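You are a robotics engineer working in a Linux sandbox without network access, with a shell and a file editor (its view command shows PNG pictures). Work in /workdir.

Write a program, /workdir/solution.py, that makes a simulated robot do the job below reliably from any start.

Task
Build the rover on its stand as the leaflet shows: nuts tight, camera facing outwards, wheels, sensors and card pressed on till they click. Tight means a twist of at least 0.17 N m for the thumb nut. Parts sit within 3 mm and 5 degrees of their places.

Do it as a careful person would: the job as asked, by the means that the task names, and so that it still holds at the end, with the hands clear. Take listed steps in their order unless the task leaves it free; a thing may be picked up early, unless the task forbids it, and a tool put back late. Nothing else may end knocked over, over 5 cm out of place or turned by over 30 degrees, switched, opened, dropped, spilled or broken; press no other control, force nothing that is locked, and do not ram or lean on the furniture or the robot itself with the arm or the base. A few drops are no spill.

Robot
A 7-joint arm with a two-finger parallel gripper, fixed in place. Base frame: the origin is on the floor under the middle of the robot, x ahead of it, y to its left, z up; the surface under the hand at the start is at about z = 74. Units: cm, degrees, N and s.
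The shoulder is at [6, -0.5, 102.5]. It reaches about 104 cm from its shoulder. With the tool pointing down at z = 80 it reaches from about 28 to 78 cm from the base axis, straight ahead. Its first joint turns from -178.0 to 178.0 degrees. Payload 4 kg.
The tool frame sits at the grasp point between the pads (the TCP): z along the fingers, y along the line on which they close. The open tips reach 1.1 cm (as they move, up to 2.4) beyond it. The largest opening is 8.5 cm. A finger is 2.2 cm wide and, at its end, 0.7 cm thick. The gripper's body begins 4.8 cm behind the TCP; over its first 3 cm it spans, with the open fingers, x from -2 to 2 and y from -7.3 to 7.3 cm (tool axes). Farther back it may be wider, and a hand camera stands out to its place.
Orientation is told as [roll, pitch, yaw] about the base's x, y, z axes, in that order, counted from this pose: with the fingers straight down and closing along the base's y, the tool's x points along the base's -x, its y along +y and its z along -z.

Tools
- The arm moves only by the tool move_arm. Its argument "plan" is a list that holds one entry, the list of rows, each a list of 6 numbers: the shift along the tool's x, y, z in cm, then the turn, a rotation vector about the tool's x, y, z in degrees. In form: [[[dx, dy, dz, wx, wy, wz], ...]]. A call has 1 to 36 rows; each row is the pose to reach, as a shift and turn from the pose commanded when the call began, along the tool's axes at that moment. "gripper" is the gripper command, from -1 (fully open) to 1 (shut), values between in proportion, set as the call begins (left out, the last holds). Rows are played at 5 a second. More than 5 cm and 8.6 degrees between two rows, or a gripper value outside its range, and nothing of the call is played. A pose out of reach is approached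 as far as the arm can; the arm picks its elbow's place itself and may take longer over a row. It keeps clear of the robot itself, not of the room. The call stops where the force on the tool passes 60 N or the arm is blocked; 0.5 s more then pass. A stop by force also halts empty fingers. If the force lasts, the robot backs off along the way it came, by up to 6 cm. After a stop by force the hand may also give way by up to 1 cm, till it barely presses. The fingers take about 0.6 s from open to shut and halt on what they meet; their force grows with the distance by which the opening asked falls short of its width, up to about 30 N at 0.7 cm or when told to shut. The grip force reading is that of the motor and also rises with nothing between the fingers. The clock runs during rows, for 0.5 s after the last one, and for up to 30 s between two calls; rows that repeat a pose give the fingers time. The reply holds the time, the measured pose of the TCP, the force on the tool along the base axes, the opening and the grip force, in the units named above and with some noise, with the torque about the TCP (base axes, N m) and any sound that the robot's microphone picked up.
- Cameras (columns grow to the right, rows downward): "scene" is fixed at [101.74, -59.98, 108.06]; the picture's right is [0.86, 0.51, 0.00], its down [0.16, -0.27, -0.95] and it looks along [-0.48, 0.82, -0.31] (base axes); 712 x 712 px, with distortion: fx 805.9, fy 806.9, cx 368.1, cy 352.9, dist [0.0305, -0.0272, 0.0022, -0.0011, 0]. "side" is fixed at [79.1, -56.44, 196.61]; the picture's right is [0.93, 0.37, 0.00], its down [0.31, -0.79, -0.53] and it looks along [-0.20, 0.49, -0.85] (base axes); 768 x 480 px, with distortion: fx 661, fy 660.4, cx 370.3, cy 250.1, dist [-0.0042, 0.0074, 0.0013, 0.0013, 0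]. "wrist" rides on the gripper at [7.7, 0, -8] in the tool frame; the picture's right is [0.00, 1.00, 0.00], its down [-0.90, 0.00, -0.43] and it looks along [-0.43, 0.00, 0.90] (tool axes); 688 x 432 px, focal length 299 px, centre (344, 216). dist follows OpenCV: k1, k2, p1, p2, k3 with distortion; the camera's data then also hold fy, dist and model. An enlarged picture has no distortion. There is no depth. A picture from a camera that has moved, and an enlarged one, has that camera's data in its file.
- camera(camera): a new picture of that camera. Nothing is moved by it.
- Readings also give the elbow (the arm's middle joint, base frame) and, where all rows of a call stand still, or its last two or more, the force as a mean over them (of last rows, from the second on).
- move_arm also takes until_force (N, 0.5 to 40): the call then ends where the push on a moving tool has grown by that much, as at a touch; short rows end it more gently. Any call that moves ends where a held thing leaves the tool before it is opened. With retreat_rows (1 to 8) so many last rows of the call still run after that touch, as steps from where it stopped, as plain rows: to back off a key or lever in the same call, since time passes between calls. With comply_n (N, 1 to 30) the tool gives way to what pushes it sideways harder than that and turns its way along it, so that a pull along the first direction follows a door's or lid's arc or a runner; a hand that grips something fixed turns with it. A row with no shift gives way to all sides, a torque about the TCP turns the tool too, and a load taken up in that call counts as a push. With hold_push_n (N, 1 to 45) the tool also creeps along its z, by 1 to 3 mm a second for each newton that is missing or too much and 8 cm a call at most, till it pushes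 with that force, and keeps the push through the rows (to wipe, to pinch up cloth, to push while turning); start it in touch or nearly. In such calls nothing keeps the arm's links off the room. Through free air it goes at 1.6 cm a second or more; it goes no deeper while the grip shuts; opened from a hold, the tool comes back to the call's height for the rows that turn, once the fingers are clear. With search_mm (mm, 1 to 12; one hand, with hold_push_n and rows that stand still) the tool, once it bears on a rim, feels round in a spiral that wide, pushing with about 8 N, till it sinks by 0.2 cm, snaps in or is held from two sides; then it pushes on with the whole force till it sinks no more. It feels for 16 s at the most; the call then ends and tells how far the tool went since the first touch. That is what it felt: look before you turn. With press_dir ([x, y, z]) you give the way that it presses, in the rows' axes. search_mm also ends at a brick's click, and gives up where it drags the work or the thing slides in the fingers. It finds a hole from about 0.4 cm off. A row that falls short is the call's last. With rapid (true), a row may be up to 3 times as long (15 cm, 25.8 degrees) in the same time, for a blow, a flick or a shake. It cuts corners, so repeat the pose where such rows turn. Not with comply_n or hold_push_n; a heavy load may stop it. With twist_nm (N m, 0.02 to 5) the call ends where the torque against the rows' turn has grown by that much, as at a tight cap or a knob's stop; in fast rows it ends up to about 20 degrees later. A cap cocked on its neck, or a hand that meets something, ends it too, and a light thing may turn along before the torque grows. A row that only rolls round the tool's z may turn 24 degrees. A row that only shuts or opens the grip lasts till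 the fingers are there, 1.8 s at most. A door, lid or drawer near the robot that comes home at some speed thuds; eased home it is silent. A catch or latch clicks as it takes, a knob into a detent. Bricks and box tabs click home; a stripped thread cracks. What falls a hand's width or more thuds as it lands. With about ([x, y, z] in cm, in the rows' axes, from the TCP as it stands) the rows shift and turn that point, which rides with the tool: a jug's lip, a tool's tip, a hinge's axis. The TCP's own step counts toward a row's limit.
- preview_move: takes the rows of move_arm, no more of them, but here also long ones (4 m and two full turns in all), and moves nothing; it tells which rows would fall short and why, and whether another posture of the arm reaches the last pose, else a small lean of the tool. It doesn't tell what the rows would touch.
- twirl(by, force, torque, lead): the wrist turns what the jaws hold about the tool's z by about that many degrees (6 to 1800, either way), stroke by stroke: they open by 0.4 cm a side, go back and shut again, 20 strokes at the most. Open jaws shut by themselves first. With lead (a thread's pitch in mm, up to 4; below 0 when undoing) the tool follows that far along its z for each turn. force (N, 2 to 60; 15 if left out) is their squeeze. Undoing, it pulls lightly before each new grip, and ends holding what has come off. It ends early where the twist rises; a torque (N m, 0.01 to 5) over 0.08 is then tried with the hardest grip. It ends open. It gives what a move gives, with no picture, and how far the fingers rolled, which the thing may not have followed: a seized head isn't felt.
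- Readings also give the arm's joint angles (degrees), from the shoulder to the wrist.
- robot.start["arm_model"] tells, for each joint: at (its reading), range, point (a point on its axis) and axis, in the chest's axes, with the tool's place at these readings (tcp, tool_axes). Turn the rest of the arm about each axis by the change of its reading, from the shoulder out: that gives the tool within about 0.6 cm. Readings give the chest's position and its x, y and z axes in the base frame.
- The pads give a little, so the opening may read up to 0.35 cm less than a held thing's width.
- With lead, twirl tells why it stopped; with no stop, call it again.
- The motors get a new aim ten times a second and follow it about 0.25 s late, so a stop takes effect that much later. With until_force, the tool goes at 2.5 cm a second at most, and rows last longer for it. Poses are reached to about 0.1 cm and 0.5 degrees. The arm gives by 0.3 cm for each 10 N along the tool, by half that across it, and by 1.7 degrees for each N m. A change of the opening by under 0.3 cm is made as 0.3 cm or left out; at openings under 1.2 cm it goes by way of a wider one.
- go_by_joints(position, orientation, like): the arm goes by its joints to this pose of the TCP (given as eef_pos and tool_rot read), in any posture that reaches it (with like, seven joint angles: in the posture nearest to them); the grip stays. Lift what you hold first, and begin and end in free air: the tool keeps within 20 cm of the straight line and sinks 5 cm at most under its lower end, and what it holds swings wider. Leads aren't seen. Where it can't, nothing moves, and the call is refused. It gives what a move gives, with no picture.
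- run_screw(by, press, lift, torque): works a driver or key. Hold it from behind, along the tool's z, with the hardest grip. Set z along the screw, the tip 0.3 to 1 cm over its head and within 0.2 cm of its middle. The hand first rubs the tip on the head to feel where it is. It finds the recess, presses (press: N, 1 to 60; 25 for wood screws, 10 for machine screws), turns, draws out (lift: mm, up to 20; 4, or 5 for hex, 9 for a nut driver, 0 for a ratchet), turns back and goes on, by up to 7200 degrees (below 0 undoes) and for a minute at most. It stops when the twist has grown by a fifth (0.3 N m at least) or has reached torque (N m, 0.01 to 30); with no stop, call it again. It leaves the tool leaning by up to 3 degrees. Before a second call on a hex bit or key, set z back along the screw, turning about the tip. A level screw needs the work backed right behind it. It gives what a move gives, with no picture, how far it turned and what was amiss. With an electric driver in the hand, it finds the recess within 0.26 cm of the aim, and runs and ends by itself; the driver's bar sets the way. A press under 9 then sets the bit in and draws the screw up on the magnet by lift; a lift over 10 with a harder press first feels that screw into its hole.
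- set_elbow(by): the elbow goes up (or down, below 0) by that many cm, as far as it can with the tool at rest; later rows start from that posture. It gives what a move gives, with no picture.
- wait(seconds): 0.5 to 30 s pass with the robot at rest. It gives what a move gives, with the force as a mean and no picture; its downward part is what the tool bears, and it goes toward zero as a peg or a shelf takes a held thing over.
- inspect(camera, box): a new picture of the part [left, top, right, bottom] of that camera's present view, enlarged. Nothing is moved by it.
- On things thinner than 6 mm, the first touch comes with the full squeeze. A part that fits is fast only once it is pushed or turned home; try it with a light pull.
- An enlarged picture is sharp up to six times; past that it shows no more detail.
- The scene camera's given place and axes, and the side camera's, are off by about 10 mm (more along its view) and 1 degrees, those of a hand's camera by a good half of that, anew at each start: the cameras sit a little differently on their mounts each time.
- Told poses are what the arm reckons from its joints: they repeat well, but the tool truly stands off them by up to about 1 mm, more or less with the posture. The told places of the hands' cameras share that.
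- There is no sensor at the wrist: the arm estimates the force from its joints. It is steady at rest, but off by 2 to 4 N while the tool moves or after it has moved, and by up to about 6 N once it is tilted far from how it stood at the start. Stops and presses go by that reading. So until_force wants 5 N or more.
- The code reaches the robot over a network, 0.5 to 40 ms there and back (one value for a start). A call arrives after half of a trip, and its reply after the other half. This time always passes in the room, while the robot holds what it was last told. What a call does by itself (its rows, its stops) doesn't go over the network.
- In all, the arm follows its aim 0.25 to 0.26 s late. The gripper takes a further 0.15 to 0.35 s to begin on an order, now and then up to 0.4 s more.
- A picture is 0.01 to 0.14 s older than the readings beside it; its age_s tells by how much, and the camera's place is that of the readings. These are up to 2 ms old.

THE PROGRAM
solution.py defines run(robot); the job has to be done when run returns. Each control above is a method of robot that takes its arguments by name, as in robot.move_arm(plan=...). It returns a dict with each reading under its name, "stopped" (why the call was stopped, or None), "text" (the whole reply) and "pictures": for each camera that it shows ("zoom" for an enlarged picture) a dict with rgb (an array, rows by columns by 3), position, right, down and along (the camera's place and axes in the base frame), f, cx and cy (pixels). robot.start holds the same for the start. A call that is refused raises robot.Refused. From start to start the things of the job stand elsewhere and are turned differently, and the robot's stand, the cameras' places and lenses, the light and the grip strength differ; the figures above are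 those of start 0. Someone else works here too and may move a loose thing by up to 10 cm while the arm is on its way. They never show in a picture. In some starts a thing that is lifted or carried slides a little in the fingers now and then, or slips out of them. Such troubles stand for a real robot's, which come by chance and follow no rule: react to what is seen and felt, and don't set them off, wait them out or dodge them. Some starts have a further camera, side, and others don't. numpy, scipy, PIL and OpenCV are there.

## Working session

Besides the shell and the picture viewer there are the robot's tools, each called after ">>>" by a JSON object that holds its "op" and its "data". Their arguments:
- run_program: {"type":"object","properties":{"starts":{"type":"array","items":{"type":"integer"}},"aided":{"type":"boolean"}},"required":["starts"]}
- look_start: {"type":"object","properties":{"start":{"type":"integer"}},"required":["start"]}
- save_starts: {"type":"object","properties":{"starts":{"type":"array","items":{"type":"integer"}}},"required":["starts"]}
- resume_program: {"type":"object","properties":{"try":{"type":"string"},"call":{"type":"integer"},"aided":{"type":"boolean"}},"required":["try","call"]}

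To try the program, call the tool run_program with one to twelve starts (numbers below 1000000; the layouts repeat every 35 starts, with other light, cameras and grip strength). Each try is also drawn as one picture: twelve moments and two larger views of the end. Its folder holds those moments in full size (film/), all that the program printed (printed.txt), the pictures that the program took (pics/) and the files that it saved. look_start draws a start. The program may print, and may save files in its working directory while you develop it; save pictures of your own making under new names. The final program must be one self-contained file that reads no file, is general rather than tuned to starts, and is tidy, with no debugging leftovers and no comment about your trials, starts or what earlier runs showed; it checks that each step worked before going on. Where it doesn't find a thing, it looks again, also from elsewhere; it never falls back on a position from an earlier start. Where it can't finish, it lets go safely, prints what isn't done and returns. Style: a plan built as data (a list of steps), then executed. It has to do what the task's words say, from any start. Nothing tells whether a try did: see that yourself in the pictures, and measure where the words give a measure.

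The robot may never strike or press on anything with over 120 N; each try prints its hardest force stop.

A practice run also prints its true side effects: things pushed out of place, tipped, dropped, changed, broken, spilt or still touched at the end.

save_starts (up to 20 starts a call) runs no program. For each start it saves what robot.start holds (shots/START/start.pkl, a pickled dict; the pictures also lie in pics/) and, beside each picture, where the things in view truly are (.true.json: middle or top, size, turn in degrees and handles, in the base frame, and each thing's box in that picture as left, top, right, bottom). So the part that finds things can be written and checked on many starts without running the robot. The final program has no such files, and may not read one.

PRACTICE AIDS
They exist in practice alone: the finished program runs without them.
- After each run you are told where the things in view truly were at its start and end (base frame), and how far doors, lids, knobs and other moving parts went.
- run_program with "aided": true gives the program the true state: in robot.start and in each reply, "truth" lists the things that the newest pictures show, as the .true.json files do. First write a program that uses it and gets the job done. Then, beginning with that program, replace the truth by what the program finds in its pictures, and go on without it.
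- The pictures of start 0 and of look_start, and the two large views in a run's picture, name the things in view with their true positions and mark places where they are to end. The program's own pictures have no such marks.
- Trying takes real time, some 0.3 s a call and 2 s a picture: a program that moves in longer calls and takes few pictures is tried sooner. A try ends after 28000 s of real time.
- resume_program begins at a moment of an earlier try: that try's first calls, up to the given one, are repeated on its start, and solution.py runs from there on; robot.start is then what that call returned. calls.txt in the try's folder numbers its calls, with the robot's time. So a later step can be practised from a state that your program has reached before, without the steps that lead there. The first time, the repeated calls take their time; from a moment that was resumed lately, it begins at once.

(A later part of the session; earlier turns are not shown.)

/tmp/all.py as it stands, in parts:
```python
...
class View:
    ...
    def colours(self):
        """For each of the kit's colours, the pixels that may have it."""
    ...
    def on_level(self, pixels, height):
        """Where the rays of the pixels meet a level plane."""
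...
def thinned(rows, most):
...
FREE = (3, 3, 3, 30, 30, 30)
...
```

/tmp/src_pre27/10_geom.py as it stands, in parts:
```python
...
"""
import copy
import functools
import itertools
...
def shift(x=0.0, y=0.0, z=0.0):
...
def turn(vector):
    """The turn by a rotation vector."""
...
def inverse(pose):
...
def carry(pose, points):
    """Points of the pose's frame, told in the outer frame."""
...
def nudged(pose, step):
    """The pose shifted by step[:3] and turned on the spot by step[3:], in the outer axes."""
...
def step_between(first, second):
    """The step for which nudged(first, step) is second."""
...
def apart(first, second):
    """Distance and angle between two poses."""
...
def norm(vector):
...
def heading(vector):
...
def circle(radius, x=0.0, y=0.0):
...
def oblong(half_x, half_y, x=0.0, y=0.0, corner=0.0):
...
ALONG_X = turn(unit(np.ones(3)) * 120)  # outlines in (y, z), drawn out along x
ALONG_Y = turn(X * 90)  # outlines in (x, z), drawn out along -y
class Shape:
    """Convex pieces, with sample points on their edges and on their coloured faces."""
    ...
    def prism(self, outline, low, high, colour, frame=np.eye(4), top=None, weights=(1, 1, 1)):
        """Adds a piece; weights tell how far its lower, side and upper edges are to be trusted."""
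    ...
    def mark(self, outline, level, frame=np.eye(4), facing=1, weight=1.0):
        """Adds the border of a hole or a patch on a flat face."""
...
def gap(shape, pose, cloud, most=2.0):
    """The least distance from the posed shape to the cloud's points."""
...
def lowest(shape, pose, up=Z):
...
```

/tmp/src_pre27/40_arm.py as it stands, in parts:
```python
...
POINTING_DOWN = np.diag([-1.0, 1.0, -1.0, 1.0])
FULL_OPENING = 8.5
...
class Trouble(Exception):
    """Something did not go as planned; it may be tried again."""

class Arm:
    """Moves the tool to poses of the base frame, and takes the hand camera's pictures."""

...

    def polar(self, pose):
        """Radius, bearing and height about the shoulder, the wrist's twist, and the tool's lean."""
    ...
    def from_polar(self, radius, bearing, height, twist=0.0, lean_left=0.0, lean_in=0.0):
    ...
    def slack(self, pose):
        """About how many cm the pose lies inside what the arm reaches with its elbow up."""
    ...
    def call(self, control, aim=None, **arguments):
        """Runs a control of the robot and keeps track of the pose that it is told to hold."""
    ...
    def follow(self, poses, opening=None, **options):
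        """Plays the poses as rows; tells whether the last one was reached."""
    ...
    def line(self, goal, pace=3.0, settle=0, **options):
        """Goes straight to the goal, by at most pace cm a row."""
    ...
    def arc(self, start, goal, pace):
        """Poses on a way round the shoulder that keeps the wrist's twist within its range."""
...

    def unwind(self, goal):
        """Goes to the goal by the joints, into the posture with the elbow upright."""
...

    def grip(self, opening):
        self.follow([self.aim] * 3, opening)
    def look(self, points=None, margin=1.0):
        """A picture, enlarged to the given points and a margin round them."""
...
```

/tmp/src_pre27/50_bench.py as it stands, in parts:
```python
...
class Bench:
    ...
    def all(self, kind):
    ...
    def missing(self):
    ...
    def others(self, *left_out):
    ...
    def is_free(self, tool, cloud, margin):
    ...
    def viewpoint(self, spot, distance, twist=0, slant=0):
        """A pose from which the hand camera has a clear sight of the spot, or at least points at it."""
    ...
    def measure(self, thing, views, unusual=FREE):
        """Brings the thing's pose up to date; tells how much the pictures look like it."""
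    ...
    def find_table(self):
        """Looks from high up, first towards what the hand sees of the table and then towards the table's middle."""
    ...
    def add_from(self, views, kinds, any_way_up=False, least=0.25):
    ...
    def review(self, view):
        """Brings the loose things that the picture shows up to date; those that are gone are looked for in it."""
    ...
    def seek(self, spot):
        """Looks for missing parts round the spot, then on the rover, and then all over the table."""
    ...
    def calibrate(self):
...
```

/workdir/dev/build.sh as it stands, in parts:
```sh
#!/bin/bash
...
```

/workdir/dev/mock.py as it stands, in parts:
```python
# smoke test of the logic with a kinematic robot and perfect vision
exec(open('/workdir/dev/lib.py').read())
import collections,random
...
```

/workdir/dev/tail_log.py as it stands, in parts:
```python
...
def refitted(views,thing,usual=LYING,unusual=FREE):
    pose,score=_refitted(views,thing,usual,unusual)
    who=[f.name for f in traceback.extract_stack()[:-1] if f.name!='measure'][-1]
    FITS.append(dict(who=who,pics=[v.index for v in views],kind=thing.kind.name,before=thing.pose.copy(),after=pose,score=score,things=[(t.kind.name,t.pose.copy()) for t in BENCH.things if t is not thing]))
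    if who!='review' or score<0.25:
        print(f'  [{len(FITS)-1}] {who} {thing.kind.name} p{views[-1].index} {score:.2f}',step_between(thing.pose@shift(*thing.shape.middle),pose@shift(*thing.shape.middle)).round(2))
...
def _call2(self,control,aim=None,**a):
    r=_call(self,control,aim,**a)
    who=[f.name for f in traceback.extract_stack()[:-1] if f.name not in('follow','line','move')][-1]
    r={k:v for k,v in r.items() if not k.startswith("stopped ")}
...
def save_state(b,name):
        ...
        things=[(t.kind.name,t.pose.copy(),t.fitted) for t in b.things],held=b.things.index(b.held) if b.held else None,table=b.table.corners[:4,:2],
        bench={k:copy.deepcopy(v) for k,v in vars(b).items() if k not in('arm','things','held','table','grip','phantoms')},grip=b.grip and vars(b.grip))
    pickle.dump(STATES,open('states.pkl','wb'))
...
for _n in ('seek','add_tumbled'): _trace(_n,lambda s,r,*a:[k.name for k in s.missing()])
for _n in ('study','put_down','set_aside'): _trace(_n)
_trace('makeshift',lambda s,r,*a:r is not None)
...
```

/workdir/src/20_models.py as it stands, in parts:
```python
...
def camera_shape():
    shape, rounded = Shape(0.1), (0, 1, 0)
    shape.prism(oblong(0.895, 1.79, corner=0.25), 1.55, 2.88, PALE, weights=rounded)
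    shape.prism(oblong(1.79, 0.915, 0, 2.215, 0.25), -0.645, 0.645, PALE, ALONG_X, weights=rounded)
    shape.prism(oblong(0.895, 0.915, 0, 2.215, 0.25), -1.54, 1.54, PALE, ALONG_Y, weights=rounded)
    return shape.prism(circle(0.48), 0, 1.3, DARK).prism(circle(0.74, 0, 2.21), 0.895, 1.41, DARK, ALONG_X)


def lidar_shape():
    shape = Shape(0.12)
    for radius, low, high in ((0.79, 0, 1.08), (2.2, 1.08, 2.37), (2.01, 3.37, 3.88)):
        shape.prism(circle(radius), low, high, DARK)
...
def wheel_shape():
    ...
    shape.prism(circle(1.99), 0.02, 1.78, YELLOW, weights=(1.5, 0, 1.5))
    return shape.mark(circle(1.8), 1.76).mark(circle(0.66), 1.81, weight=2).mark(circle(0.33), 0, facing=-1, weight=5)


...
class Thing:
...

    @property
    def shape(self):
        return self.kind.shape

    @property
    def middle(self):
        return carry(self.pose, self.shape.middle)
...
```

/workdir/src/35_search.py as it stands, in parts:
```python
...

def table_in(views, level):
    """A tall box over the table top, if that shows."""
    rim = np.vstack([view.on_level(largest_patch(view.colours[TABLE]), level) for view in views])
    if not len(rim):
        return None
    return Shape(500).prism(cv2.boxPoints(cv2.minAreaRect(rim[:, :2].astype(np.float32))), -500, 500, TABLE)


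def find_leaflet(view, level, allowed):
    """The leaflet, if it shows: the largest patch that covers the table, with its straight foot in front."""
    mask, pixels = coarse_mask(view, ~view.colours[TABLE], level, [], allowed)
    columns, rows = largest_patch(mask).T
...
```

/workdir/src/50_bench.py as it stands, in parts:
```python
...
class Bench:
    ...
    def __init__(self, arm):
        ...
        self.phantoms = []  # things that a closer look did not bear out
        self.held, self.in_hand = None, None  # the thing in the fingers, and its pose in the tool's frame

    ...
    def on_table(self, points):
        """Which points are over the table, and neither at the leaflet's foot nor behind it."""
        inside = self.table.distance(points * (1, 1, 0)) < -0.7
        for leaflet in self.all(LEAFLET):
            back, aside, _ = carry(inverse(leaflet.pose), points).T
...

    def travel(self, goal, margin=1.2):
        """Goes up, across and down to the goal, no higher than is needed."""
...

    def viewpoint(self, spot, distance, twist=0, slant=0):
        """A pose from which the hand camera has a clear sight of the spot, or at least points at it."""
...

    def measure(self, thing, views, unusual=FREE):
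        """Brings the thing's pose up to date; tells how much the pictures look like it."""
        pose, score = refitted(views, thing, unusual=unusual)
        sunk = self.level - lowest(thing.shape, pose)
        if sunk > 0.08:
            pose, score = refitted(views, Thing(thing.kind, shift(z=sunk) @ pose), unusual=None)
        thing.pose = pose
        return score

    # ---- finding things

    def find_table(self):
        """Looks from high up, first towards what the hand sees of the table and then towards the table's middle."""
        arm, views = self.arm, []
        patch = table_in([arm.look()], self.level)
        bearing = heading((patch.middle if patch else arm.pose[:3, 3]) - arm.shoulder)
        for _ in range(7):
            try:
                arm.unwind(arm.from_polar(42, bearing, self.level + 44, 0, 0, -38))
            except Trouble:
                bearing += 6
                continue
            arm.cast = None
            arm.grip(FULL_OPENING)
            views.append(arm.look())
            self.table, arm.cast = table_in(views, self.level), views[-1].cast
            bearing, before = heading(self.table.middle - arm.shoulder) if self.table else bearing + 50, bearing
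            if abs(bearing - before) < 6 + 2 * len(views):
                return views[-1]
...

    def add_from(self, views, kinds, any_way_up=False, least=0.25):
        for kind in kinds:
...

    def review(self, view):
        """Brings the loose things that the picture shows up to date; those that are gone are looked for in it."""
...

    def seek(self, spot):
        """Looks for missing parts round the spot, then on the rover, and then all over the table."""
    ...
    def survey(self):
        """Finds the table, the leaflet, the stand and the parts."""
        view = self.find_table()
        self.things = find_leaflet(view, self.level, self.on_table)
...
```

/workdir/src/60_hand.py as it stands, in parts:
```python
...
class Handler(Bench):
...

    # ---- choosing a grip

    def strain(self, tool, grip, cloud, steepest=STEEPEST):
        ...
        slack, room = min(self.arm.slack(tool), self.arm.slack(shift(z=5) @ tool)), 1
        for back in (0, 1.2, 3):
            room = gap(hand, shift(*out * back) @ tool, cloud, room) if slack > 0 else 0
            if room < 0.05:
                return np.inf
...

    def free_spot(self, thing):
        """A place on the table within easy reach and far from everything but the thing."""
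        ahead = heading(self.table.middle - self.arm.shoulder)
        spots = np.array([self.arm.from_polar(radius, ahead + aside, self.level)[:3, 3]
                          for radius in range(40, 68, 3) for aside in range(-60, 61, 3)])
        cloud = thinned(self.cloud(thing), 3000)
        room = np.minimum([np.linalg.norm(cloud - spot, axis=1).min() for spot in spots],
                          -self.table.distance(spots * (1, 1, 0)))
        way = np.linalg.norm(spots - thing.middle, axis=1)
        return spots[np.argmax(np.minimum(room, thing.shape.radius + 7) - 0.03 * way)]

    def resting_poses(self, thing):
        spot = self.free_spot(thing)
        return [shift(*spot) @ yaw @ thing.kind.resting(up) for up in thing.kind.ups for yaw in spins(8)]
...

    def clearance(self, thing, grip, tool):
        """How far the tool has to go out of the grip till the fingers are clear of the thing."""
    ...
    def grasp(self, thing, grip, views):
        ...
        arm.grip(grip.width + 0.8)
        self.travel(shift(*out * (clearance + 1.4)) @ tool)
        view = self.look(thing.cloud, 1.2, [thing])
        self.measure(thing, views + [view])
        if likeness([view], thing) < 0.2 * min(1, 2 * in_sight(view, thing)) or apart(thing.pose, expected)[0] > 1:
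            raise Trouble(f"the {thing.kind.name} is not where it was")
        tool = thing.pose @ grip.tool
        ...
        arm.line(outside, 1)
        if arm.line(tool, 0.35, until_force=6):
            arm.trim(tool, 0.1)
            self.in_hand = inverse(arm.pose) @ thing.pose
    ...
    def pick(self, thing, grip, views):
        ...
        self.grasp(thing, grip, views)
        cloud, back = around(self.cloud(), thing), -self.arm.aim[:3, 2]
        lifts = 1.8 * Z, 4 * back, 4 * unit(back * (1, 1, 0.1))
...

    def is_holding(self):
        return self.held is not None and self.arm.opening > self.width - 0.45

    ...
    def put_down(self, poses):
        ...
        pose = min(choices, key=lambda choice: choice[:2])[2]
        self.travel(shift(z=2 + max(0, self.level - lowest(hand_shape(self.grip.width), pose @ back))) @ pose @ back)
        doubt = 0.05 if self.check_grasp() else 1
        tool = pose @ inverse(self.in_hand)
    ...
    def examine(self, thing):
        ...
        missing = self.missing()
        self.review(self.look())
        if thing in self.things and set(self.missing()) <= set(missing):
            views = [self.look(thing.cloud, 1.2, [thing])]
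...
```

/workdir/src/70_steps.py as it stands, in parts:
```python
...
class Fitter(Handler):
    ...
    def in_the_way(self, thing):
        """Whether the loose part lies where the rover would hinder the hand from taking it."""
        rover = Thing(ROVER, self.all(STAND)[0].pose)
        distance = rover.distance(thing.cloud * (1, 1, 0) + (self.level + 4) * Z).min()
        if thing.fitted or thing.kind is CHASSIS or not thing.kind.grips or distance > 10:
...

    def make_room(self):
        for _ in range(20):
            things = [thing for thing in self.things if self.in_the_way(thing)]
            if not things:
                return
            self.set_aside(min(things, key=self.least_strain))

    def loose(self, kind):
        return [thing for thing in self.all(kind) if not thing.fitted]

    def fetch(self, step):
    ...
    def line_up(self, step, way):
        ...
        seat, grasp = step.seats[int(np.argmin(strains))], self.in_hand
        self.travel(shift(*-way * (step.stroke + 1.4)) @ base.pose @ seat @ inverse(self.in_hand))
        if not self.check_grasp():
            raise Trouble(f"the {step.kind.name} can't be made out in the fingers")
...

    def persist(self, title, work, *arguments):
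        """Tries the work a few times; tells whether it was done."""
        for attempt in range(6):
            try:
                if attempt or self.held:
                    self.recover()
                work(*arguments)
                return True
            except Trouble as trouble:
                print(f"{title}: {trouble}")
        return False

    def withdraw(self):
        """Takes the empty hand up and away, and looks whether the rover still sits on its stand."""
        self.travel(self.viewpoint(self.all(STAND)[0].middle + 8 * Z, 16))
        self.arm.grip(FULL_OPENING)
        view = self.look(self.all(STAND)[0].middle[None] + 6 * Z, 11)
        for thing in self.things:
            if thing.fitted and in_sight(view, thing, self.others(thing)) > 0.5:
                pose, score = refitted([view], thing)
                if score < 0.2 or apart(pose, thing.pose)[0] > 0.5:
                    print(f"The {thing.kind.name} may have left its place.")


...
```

View /tmp/a.png

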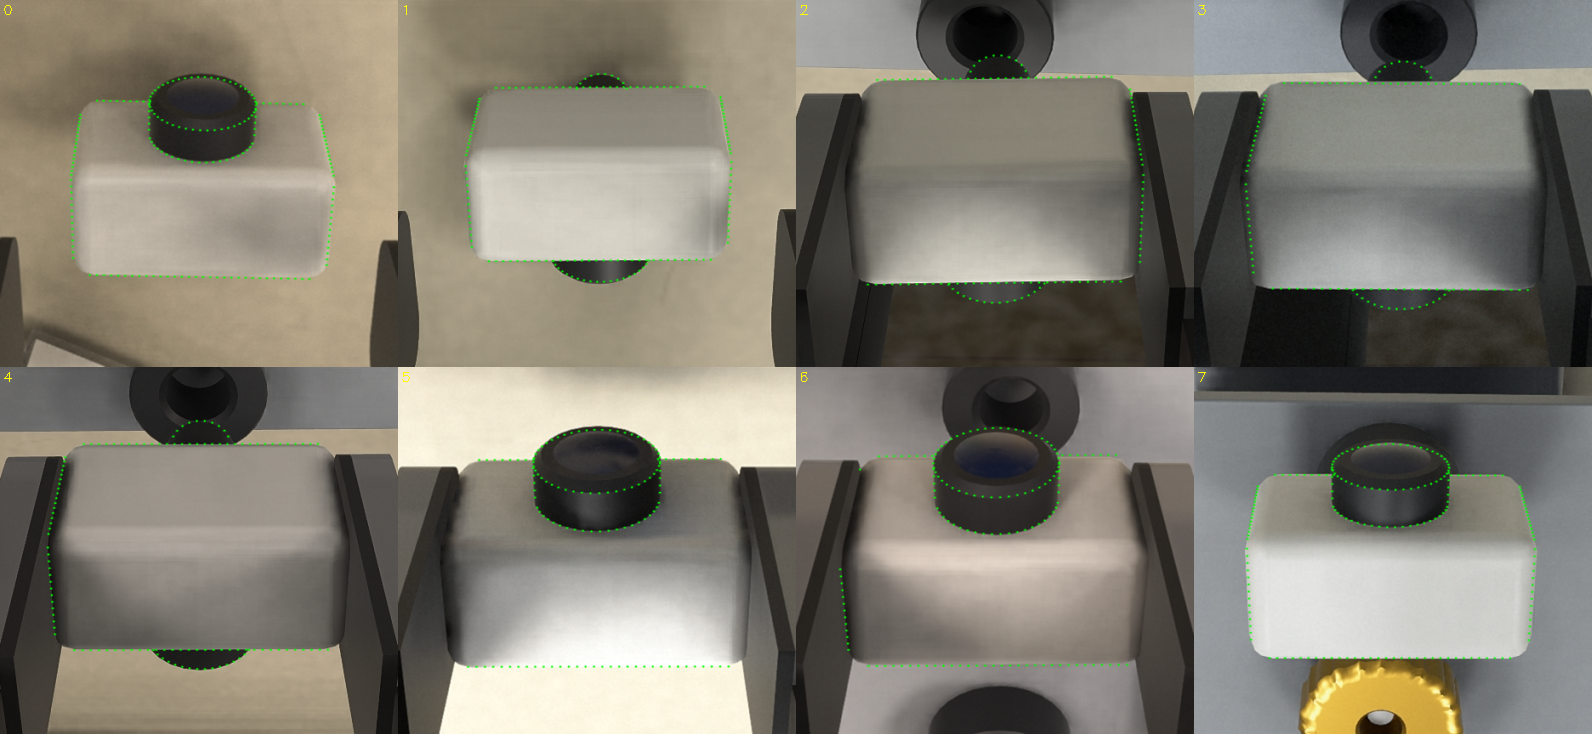

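```bash
cd /workdir; cat > /tmp/e2.py <<'E'
import sys; sys.path.insert(0,'/workdir/dev')
from ed import edit
edit('/workdir/src/20_models.py',
(("    shape, rounded = Shape(0.1), (0, 1, 0)","\n\ndef lidar_shape"),
"""    shape, rounded = Shape(0.1), (0, 1, 0)
    shape.prism(oblong(0.9, 1.79, corner=0.2), 1.4, 3.1, PALE, weights=rounded)
    shape.prism(oblong(1.79, 1.05, 0, 2.25, 0.2), -0.7, 0.7, PALE, ALONG_X, weights=rounded)
    shape.prism(oblong(0.9, 1.05, 0, 2.25, 0.2), -1.59, 1.59, PALE, ALONG_Y, weights=rounded)
    return shape.prism(circle(0.46), 0, 1.2, DARK).prism(circle(0.745, 0, 2.25), 0.9, 1.4, DARK, ALONG_X)
"""),
("""    return shape.mark(circle(1.8), 1.76).mark(circle(0.66), 1.81, weight=2).mark(circle(0.33), 0, facing=-1, weight=5)""",
"""    shape.mark(circle(1.8), 1.76).mark(circle(0.66), 1.81, weight=2)
    return shape.mark(circle(0.33), 0, facing=-1, weight=5)"""))

edit('/workdir/src/35_search.py',
(("def table_in(","\n\ndef find_leaflet"),
'''def table_in(views, level):
    """A tall box over the table top, squared up with its longest edge, if it shows."""
    rim = np.vstack([view.on_level(largest_patch(view.colours[TABLE]), level) for view in views])
    if len(rim) < 100:
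        return None
    hull = cv2.approxPolyDP(cv2.convexHull(rim[:, :2].astype(np.float32)), 0.7, True)[:, 0]
    frame = turn(Z * heading(max(hull - np.roll(hull, 1, 0), key=norm)))
    along, across, _ = carry(inverse(frame), rim).T
    return Shape(500).prism(between(along.min(), along.max(), across.min(), across.max()), -500, 500, TABLE, frame)
'''))

edit('/workdir/src/40_arm.py',
('''class Arm:
''','''class NoWay(Trouble):
    """The arm can't get to a pose."""


class Arm:
'''),
('''    def polar(self, pose):''','''    @property
    def is_contorted(self):
        """Whether the elbow has swung far aside or the wrist has rolled over."""
        return np.abs(self.reply["joint angles"])[[2, 4]].max() > 70

    def polar(self, pose):'''),
(("    def unwind(self, goal):","    def grip(self"),
'''    def unwind(self, bearing, height):
        """Goes by the joints to a pose that looks out over the table, with the elbow upright."""
        for aside in (0, 7, -7, 15, -15):
            goal = self.from_polar(42, bearing + aside, height, 0, 0, -38)
            angles = Rotation.from_matrix((goal @ POINTING_DOWN)[:3, :3]).as_euler("xyz", degrees=True)
            with contextlib.suppress(Trouble):
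                self.call("go_by_joints", goal, position=(goal[:3, 3] - self.bias).tolist(),
                          orientation=angles.tolist(), like=[bearing, 15, 0, 90, 0, 60, 0])
                self.twist = self.polar(self.aim)[3]
                return
        raise Trouble("the arm can't be brought into its usual posture")

'''))
edit('/workdir/src/10_geom.py',("import copy\n","import contextlib\nimport copy\n"))

edit('/workdir/src/50_bench.py',
("""        self.held, self.in_hand = None, None""","""        self.vanished = []  # things that were missed in passing
        self.held, self.in_hand = None, None"""),
(("    def travel(self, goal","    def viewpoint("),
'''    def way_to(self, goal):
        """Free poses from over the tool to over the goal, no higher than is needed."""
        arm, cloud = self.arm, self.cloud()
        heights = sorted(itertools.product((0, 1.5, 3, 5, 7, 10, 13, 17, 22, 30), repeat=2), key=sum)
        for margin, (rise, sink) in itertools.product((1.2, 0.5), heights):
            way = [shift(z=rise) @ arm.aim]
            way += arm.arc(way[0], shift(z=sink) @ goal, 2.2 if self.held else 4)
            halves = [nudged(a, step_between(a, b) / 2) for a, b in zip(way, way[1:])]
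            least = min(-0.7, arm.slack(arm.aim) - 0.3)
            if all(arm.slack(pose) > least and self.is_free(pose, cloud, margin) for pose in way[::-1] + halves):
                return way
        raise NoWay("there is no free way")

    def go(self, goal):
        """Goes up, across and down to the goal; tells whether the joints allowed it."""
        arm, way = self.arm, self.way_to(goal)
        arrived = ((apart(arm.aim, way[0])[0] < 0.1 or arm.line(way[0])) and arm.follow(way[1:] + way[-1:])
                   and (apart(way[-1], goal)[0] < 0.1 or arm.line(goal, 1.5, settle=1)))
        if arm.reply["stopped"]:
            raise Trouble(f"the arm did not arrive: {arm.reply['stopped']}")
        return arrived

    def straighten(self):
        """Goes up into free air and brings the joints back into their usual posture."""
        arm = self.arm
        _, bearing, _, twist, *_ = arm.polar(arm.aim)
        for _ in range(10):
            if self.go(arm.from_polar(46, bearing, self.level + 34, twist, 0, -20)):
                break
        if arm.pose[2, 3] > self.level + 25:
            arm.unwind(bearing, self.level + 44)

    def travel(self, goal):
        if self.arm.is_contorted and not self.held or not self.go(goal):
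            self.straighten()
            if not self.go(goal):
                raise NoWay("the arm falls short")

'''),
(("    def measure(self, thing","    # ---- finding things"),
'''    def measure(self, thing, views, unusual=FREE):
        """Brings the thing's pose up to date; tells how much the pictures look like it."""
        kind, (pose, score) = thing.kind, refitted(views, thing, unusual=unusual)
        for reversal in kind.reversals if unusual else ():
            other, other_score = refitted(views, Thing(kind, thing.pose @ reversal))
            if other_score > score + 0.04:
                pose, score = other, other_score
        sunk = self.level - lowest(thing.shape, pose)
        if sunk > 0.08:
            pose, score = refitted(views, Thing(kind, shift(z=sunk) @ pose), unusual=None)
        thing.pose = pose
        return score

    def is_gone(self, thing, view):
        """Whether the thing ought to show in the present view, yet neither that nor an enlargement shows it."""
        return (in_sight(view, thing, self.others(thing)) > 0.75 and self.measure(thing, [view], None) < 0.2
                and self.measure(thing, [self.look(thing.cloud, 2, [thing])], None) < 0.2)

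'''),
(("    def find_table(self):","    def add_from("),
'''    def find_table(self):
        """Looks from high up, first towards what the hand sees of the table and then towards the table's middle."""
        arm, views = self.arm, []
        patch = table_in([arm.look()], self.level)
        bearing = heading((patch.middle if patch else arm.pose[:3, 3]) - arm.shoulder)
        for _ in range(6):
            arm.unwind(bearing, self.level + 44)
            arm.grip(FULL_OPENING)
            arm.cast = None
            views.append(arm.look())
            self.table, arm.cast = table_in(views, self.level), views[-1].cast
            bearing, before = heading(self.table.middle - arm.shoulder) if self.table else bearing + 50, bearing
            if abs(bearing - before) < 6 + 2 * len(views):
                return views
        raise Trouble("the table was not found")

'''),
(("    def review(self, view):","    def seek("),
'''    def review(self):
        """Brings the loose things in view up to date, and looks there for those that are gone.

        A thing that has been found again where it was missed is merely hard to see.
        """
        view = self.look()
        for thing in [thing for thing in self.others() if not thing.fitted and thing.kind is not LEAFLET]:
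            if not any(other.kind is thing.kind and norm(other.middle - thing.middle) < 1 for other in self.vanished):
                if self.is_gone(thing, view):
                    self.things.remove(thing)
                    self.vanished.append(thing)
        self.add_from([view], KINDS, True, 0.32)

'''),
("""                self.review(self.look())
""","""                self.review()
"""),
(("        view = self.find_table()",None),
'''        overviews = self.find_table()
        self.things = find_leaflet(overviews[-1], self.level, self.on_table)
        self.add_from(overviews[-1:], [STAND])
        if not self.all(STAND):
            self.add_from(self.fan(), [STAND])
        if not self.all(STAND):
            raise Trouble("the stand was not found")
        self.calibrate()
        for view in overviews:
            view.mount = self.arm.mount
        self.table, self.things = table_in(overviews, self.level), self.all(STAND)
        self.things += find_leaflet(overviews[-1], self.level, self.on_table)
        for offset, least in ((0, 0.3), (12, 0.3), (-12, 0.22)):
            self.add_from(self.fan(offset), KINDS, offset != 0, least)
            if not self.missing():
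                return
'''),
("""        inside = self.table.distance(points * (1, 1, 0)) < -0.7
""","""        inside = self.table.distance(points * (1, 1, 0)) < -0.5
"""))

edit('/workdir/src/60_hand.py',
("""        for back in (0, 1.2, 3):
            room = gap(hand, shift(*out * back) @ tool, cloud, room) if slack > 0 else 0
""","""        for back, up in ((0, 0), (1.2, 0), (3, 0), (3, 2), (3, 4.5)):
            room = gap(hand, shift(*out * back + up * Z) @ tool, cloud, room) if slack > 0 else 0
"""),
(("    def free_spot(self, thing):","    def resting_poses("),
'''    def free_spot(self, thing):
        """A place on the table within easy reach, out of the rover's way and far from everything but the thing."""
        ahead, size = heading(self.table.middle - self.arm.shoulder), thing.shape.radius
        spots = np.array([self.arm.from_polar(radius, ahead + aside, self.level)[:3, 3]
                          for radius in range(40, 69, 2) for aside in range(-66, 67, 2)])
        cloud = thinned(self.cloud(thing), 3000)[:, :2]
        room = np.minimum([np.linalg.norm(cloud - spot[:2], axis=1).min() for spot in spots],
                          -self.table.distance(spots * (1, 1, 0)) - 2) - size
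        from_rover = self.rover.distance(spots + 4 * Z) - size
        way = np.linalg.norm(spots - thing.middle, axis=1)
        return spots[np.argmax(room.clip(max=7) + 5 * room.clip(max=2) + from_rover.clip(max=10.5) - 0.03 * way)]

'''),
("""    # ---- choosing a grip
""","""    @property
    def rover(self):
        return Thing(ROVER, self.all(STAND)[0].pose)

    # ---- choosing a grip
"""),
("""    def clearance(self, thing, grip, tool):""",'''    def approach(self, tool, offset):
        """Travels to just off a pose of the tool; one that the arm can't get to counts as a mishap."""
        try:
            self.travel(shift(*offset) @ tool)
        except NoWay:
            self.mishaps.append(tool)
            raise

    def clearance(self, thing, grip, tool):'''),
("""        self.travel(shift(*out * (clearance + 1.4)) @ tool)
""","""        self.approach(tool, out * (clearance + 1.4))
"""),
("""        if likeness([view], thing) < 0.2 * min(1, 2 * in_sight(view, thing)) or apart(thing.pose, expected)[0] > 1:
""","""        if (likeness([view], thing) < 0.2 * min(1, 2 * in_sight(view, thing))
                or np.greater(apart(thing.pose, expected), (1, 20)).any()):
"""),
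("""        if arm.line(tool, 0.35, until_force=6):
""","""        if any(arm.line(tool, 0.35, until_force=6) for _ in range(2)):  # one stop may be the reading's noise
"""),
(("        cloud, back = around(self.cloud(), thing), -self.arm.aim[:3, 2]","\n    def is_holding"),
'''        cloud, tool = around(self.cloud(), thing), self.arm.aim
        lifts = [1.8 * Z] + [lift for length in (2, 3.5, 5, 7) for lift in (
            -length * tool[:3, 2], *(length * spin[:3, 0] + 0.3 * Z for spin in spins(12)))]

        def room(lift):
            way = [lift * share for share in (0.3, 0.6, 1)] + [lift + up * Z for up in range(1, 11)]
            return min(gap(shape, shift(*offset) @ pose, cloud, 0.5) for offset in way
                       for shape, pose in ((thing.shape, thing.pose), (hand_shape(grip.width), tool)))

        enough = min(0.3, gap(thing.shape, thing.pose, cloud), gap(hand_shape(grip.width), tool, cloud)) - 0.1
        lift = next((lift for lift in lifts if room(lift) > enough), None)
        self.move(shift(*max(lifts, key=room) if lift is None else lift) @ tool, 0.6)
'''),
("""        self.travel(shift(z=2 + max(0, self.level - lowest(hand_shape(self.grip.width), pose @ back))) @ pose @ back)
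""","""        self.approach(pose @ back, Z * (2 + max(0, self.level - lowest(hand_shape(self.grip.width), pose @ back))))
"""),
("""        self.review(self.look())
""","""        self.review()
"""))

edit('/workdir/src/70_steps.py',
("""        rover = Thing(ROVER, self.all(STAND)[0].pose)
""","""        rover = self.rover
"""),
(("    def make_room(self):","    def loose("),
'''    def make_room(self):
        tried = []
        for _ in range(20):
            things = [thing for thing in self.things if tried.count(thing) < 2 and self.in_the_way(thing)]
            if not things:
                return
            tried.append(min(things, key=self.least_strain))
            self.set_aside(tried[-1])

'''),
("""        self.travel(shift(*-way * (step.stroke + 1.4)) @ base.pose @ seat @ inverse(self.in_hand))
""","""        self.approach(base.pose @ seat @ inverse(self.in_hand), -way * (step.stroke + 1.4))
"""),
(("    def persist(self","\n\nCORNERS"),
'''    def persist(self, title, work, *arguments):
        """Tries the work a few times, and more often if it is only that a part slips; tells whether it was done."""
        failures = 0
        while failures < 8:
            try:
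                if failures or self.held:
                    self.recover()
                work(*arguments)
                return True
            except Trouble as trouble:
                print(f"{title}: {trouble}")
                failures += 0.4 if self.held and not self.is_holding() else 1
        return False

    def withdraw(self):
        """Takes the empty hand up and away, and looks whether the rover still sits on its stand."""
        self.travel(self.viewpoint(self.all(STAND)[0].middle + 8 * Z, 16))
        self.arm.grip(FULL_OPENING)
        view = self.look()
        for thing in self.things:
            if thing.fitted and self.is_gone(thing, view):
                print(f"The {thing.kind.name} may have left its place.")
'''))
E
python /tmp/e2.py; cat src/*.py > /tmp/all.py; python dev/names.py /tmp/all.py; cat dev/mock.py; grep -h -A1 "left the tool" runs/026_start116/moves.txt | sed 's/.* w /w /' | cut -c1-40
```

```text
unused run
# smoke test of the logic with a kinematic robot and perfect vision
exec(open('/workdir/dev/lib.py').read())
import collections,random
random.seed(int(sys.argv[2])); DROP=float(sys.argv[3])
S=pickle.load(open(f'/workdir/runs/{sys.argv[1]}/states.pkl','rb'))[-1]
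class Robot:
    class Refused(Exception): pass
    def __init__(s): s.start=FakeRobot.start; s.pose=S['arm']['aim']; s.w=8.5; s.t=0; s.n=0
    def reply(s,stopped=None,**k):
        s.n+=1
        return dict(eef_pos=s.pose[:3,3].copy(),tool_rot=Rotation.from_matrix((s.pose@POINTING_DOWN)[:3,:3]).as_euler('xyz',degrees=True),stopped=stopped,contact_force=[0,0,0],grip_width=s.w,clock=s.t,**k)
    def move_arm(s,plan,gripper=None,**k):
        assert 1<=len(plan[0])<=36; p0=s.pose; stopped=None; who=sys._getframe(3).f_code.co_name
        for r in plan[0]:
            p=p0@nudged(np.eye(4),np.array(r)); d,a=apart(p,s.pose); assert d<=5 and (a<=8.6 or a<=24 and d<1e-3),(d,a); s.pose=p; s.t+=.2
            if b.held and who=='travel' and random.random()<DROP and (len(sys.argv)<5 or b.held.kind.name[:3] in sys.argv[4]) and norm((p[:3,3]-b.all(STAND)[0].middle)[:2])>14:
                s.w-=1.1; stopped='left'; t=b.held; up=random.choice(t.kind.ups)
                for j in range(1000):
                    q=Thing(t.kind,shift(*(p[:2,3]+np.random.randn(2)*.1*j),b.level)@turn(Z*random.random()*360)@t.kind.resting(up))
                    if min(min(o.distance(q.cloud).min(),q.distance(o.cloud).min()) for o in b.others())>0.05: break
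                LOST.append(q); print('drop',t.kind.name,up); break
        if gripper is not None:
            w=(1-gripper)/2*8.5; s.w=sys._getframe(4).f_locals['grip'].width if sys._getframe(4).f_code.co_name=='grasp' and w<s.w and b.in_hand is not LAST[0] else w; LAST[0]=b.in_hand
        s.t+=.5
        return s.reply(stopped,heard='snap' if k.get('until_force',0)>15 else None)
    def twirl(s,**k): s.pose=s.pose@turn(Z*90); return s.reply('the twist at the wrist rose to the torque asked for' if random.random()<.3 else None)
    def camera(s,**k):
        c=s.pose@TOLD_MOUNT; p=dict(s.start['pictures']['wrist'],position=c[:3,3],right=c[:3,0],down=c[:3,1],along=c[:3,2]); return dict(pictures=dict(wrist=p,zoom=p))
    inspect=camera
LOST=[]; LAST=[None]
def refitted(views,thing,usual=None,unusual=None): return thing.pose,.6
def likeness(views,thing): return .6
def search(*a): return []
def find_tumbled(views,kind,*a):
    f=[t for t in LOST if t.kind is kind][:1]
    for t in f: LOST.remove(t)
    return f
r=Robot(); a=Arm(r); vars(a).update(S['arm']); a.bias=np.zeros(3); a.reply=r.reply()
b=Fitter(a); b.level=S['bench']['level']; KIND['leaflet']=LEAFLET; b.things=[Thing(KIND[n],p,f) for n,p,f in S['things']]; b.table=Shape(500).prism(S['table'],-500,500,TABLE)
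for n in('put_down','makeshift','hindrance'):
    def w(f,n):
        def g(self,*a):
            t=time.time(); x=f(self,*a); print('   ',n,x is not None,round(time.time()-t,1)); return x
        return g
    setattr(Fitter,n,w(getattr(Fitter,n),n))
b.persist('room',b.make_room)
for st in PLAN:
    if not b.persist(st.title,b.do,st): print('FAILED',st.title); break
b.persist('w',b.withdraw); print('end',r.t,r.n,time.process_time())
w 6.12 0.0 j [86, 40, 23, 102, -22, 43, 
w 8.12 0.1 j [86, 40, 23, 102, -22, 43, 
--
w 6.12 0.1 j [74, 40, 27, 98, -24, 48, -
w 8.12 0.0 j [74, 40, 27, 98, -23, 48, -
--
w 1.4 0.0 j [23, 55, 8, 67, -8, 58, 1] {
w 3.41 0.0 j [23, 55, 8, 67, -8, 58, 1] 
--
w 1.36 0.0 j [22, 54, 6, 65, -6, 62, 4] 
w 3.35 0.1 j [22, 54, 6, 65, -6, 62, 4] 
--
w 1.36 0.1 j [8, 44, -16, 89, 15, 50, -6
w 3.28 0.0 j [8, 44, -16, 89, 15, 50, -6
--
w 4.52 0.0 j [107, 47, 32, 134, 0, -37, 
w 6.53 0.1 j [107, 47, 32, 134, 0, -37, 
--
w 4.52 0.0 j [30, 68, -68, 59, -136, -10
w 6.53 0.1 j [30, 68, -68, 59, -136, -10
```

```bash
cd /workdir; sed -i "s/who=='travel'/who=='go'/; s/clock=s.t,\*\*k)/clock=s.t,**k,**{'joint angles':[0]*7})/" dev/mock.py; sed -i "s/print('   ',n,x is not None,round(time.time()-t,1))/print(n[:4],x is not None,round(time.time()-t,1),end='; ')/; s/^b.persist('room',b.make_room)/b.persist('room',b.make_room); print('left',[t.kind.name for t in b.things if b.in_the_way(t)])/" dev/mock.py; export OMP_NUM_THREADS=1; (for s in 112 113 114 115; do timeout 200 python dev/mock.py 026_start$s 1 0; done > /tmp/o1 2>&1 & for s in 120 116 118 119; do timeout 200 python dev/mock.py 026_start$s 1 0.004; done > /tmp/o2 2>&1; wait); cat /tmp/o1 /tmp/o2
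```

```text
put_ False 1.7; put_ False 0.5; put_ False 0.9; put_ False 0.4; make True 0.5; put_ False 0.5; left []
end 728.5000000000208 439 29.491809729
put_ False 1.2; put_ False 1.7; put_ False 1.6; left []
end 675.3000000000119 412 29.832676599
put_ False 0.4; put_ False 1.4; put_ False 0.7; left []
end 709.9000000000176 432 27.557892947
put_ False 1.5; put_ False 0.3; put_ False 1.3; left []
put_ False 0.1; make True 0.3; put_ False 1.0; end 722.10000000002 441 41.20646886
drop spacer [1. 0. 0.]
room: the arm did not arrive: left
put_ False 0.6; put_ False 1.4; drop card [0. 0. 1.]
room: the arm did not arrive: left
left []
make True 0.5; put_ False 0.7; put_ False 0.8; put_ False 1.0; drop wheel [-0. -0. -1.]
wheel on its shaft: the arm did not arrive: left
put_ False 0.1; end 859.700000000042 507 63.582490739
drop wheel [-0. -0. -1.]
room: the arm did not arrive: left
put_ False 1.4; put_ False 0.6; left []
drop motor [1. 0. 0.]
motor in its pocket: the arm did not arrive: left
put_ False 0.1; end 748.5000000000244 442 39.620737231
drop spacer [1. 0. 0.]
room: the arm did not arrive: left
put_ False 0.6; put_ False 0.4; put_ False 1.4; left []
put_ False 0.3; put_ False 0.3; end 796.0000000000314 474 48.080355181
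drop camera [0. 1. 0.]
room: the arm did not arrive: left
left []
drop motor [1. 0. 0.]
motor in its pocket: the arm did not arrive: left
end 658.9000000000093 392 27.883120906
```

```bash
cd /workdir; cat > dev/sv.py <<'E'
"""survey regression on recorded pictures"""
from lib import *
for run in sys.argv[1:]:
    L=load(run); b=bench_of(L); P=L['pics']
    ov=[view_of(p,L['mount']) for p in P[:6] if p['tool'][2,3]>116]
    fan=[view_of(p) for p in P[:20] if abs(p['tool'][2,3]-L['level']-35)<.5][:7]
    old=[(n,p) for n,p in L['fits'][0]['things']]+[(L['fits'][0]['kind'],L['fits'][0]['before'])]
    b.table=table_in(ov,b.level); b.things=b.all(STAND); b.things+=find_leaflet(ov[-1],b.level,b.on_table)
    sh=b.arm.shoulder; front=max(b.table.planes[:4],key=lambda p:p[:3]@sh-p[3])
    b.add_from(fan,KINDS,False,.3)
    new=[(t.kind.name,round(t.score,2)) for t in b.things if not any(n==t.kind.name and norm(Thing(t.kind,p).middle-t.middle)<1.5 for n,p in old)]
    print(run,round(heading(-front[:3]),1),round(front[:3]@sh-front[3],1),'missing',[k.name for k in KINDS+[LEAFLET] if len(b.all(k))<k.count],'new',new,' '.join(f'{t.kind.name[:3]}{t.score:.2f}' for t in b.things[1:] if t.score<.42 or t.kind is CAMERA),flush=True)
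E
export OMP_NUM_THREADS=1; cd dev; (python sv.py 026_start{1004,112,113,114,115,116,118,119} > /tmp/o1 2>&1 & python sv.py 026_start{120,121} 022_start{99,87,75,70,47} 025_start46 >/tmp/o2 2>&1; wait); cat /tmp/o1 /tmp/o2
```

```text
026_start1004 44.4 33.7 missing ['clamp'] new [] whe0.39 whe0.35 car0.31 mot0.32 mot0.32 mot0.31 mot0.30 cam0.53
026_start112 45.0 38.7 missing [] new [] cam0.70
026_start113 45.1 23.9 missing [] new [] mot0.41 mot0.40 mot0.40 mot0.38 cam0.62
026_start114 44.9 34.2 missing [] new [] mot0.41 mot0.37 cam0.76
026_start115 45.6 33.6 missing [] new [] cam0.54
026_start116 44.8 29.2 missing [] new [] mot0.39 mot0.38 mot0.35 cam0.63
026_start118 45.3 24.1 missing [] new [] whe0.32 mot0.41 mot0.40 cam0.60
026_start119 44.6 29.1 missing ['wheel'] new [] cha0.42 whe0.42 whe0.40 car0.40 mot0.38 mot0.37 mot0.36 mot0.35 lid0.39 thu0.30 cam0.53
026_start120 45.4 38.9 missing [] new [] mot0.42 mot0.38 mot0.36 cam0.70
026_start121 45.0 24.2 missing [] new [] cam0.63
022_start99 47.2 32.2 missing [] new [] mot0.41 mot0.38 cam0.73
022_start87 44.2 23.7 missing [] new [] mot0.42 mot0.41 mot0.38 cam0.72
022_start75 44.8 23.6 missing [] new [] mot0.41 cam0.65
022_start70 44.5 23.8 missing [] new [] mot0.36 cam0.73
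022_start47 45.0 29.2 missing [] new [] mot0.37 mot0.36 thu0.41 cam0.56
Traceback (most recent call last):
  File "/workdir/dev/sv.py", line 4, in <module>
    L=load(run); b=bench_of(L); P=L['pics']
  File "/workdir/dev/lib.py", line 38, in load
    f=sorted(glob.glob(f'/workdir/runs/{run}/log.pkl'))[-1]; L=pickle.load(open(f,'rb'))
      ~~~~~~~~~~~~~~~~~~~~~~~~~~~~~~~~~~~~~~~~~~~~~~~~~^^^^
IndexError: list index out of range
```

```bash
cd /workdir/dev; sed -i 's/for p in P\[:20\]/for p in P[6:20]/' sv.py; export OMP_NUM_THREADS=1; (python sv.py 026_start{1004,118} > /tmp/o1 2>&1 & python sv.py 026_start119 >/tmp/o2 2>&1; wait); cat /tmp/o1 /tmp/o2; cd ..; python - <<'E'
import sys; sys.path.insert(0,'/workdir/dev')
from ed import edit
edit('/workdir/dev/tail_log.py',("if f.name!='measure'][-1]","if f.name not in('measure','is_gone')][-1]"),
("for _n in ('study','put_down','set_aside')","for _n in ('study','put_down','set_aside','straighten')"),
("    if who!='review' or score<0.25:","    if (who!='review' or score<0.25) and not (len(FITS)>1 and FITS[-2]['pics']==FITS[-1]['pics'] and FITS[-2]['kind']==thing.kind.name and who!='review' and score<max(f['score'] for f in FITS[:-1] if f['pics']==FITS[-1]['pics'])+.04):"),
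("'grip','phantoms')","'grip','phantoms','vanished')"),
("not in('follow','line','move')","not in('follow','line','move','<genexpr>')"))
E
echo "FROM,TO=-2,20" > /tmp/ft.py; bash dev/build.sh dev/tail_log.py /tmp/ft.py dev/tail_a.py; rm -rf /tmp/src_028; cp -r src /tmp/src_028; df -h /workdir | tail -1
```

```text
026_start1004 44.4 33.7 missing [] new [] mot0.35 mot0.34 mot0.33 mot0.32 cam0.62
026_start118 45.3 24.1 missing [] new [] cam0.62
026_start119 44.6 29.1 missing [] new [] mot0.42 mot0.40 thu0.34 cam0.66
2065 solution.py
/dev/vda        252G  4.5G   77G   6% /
```

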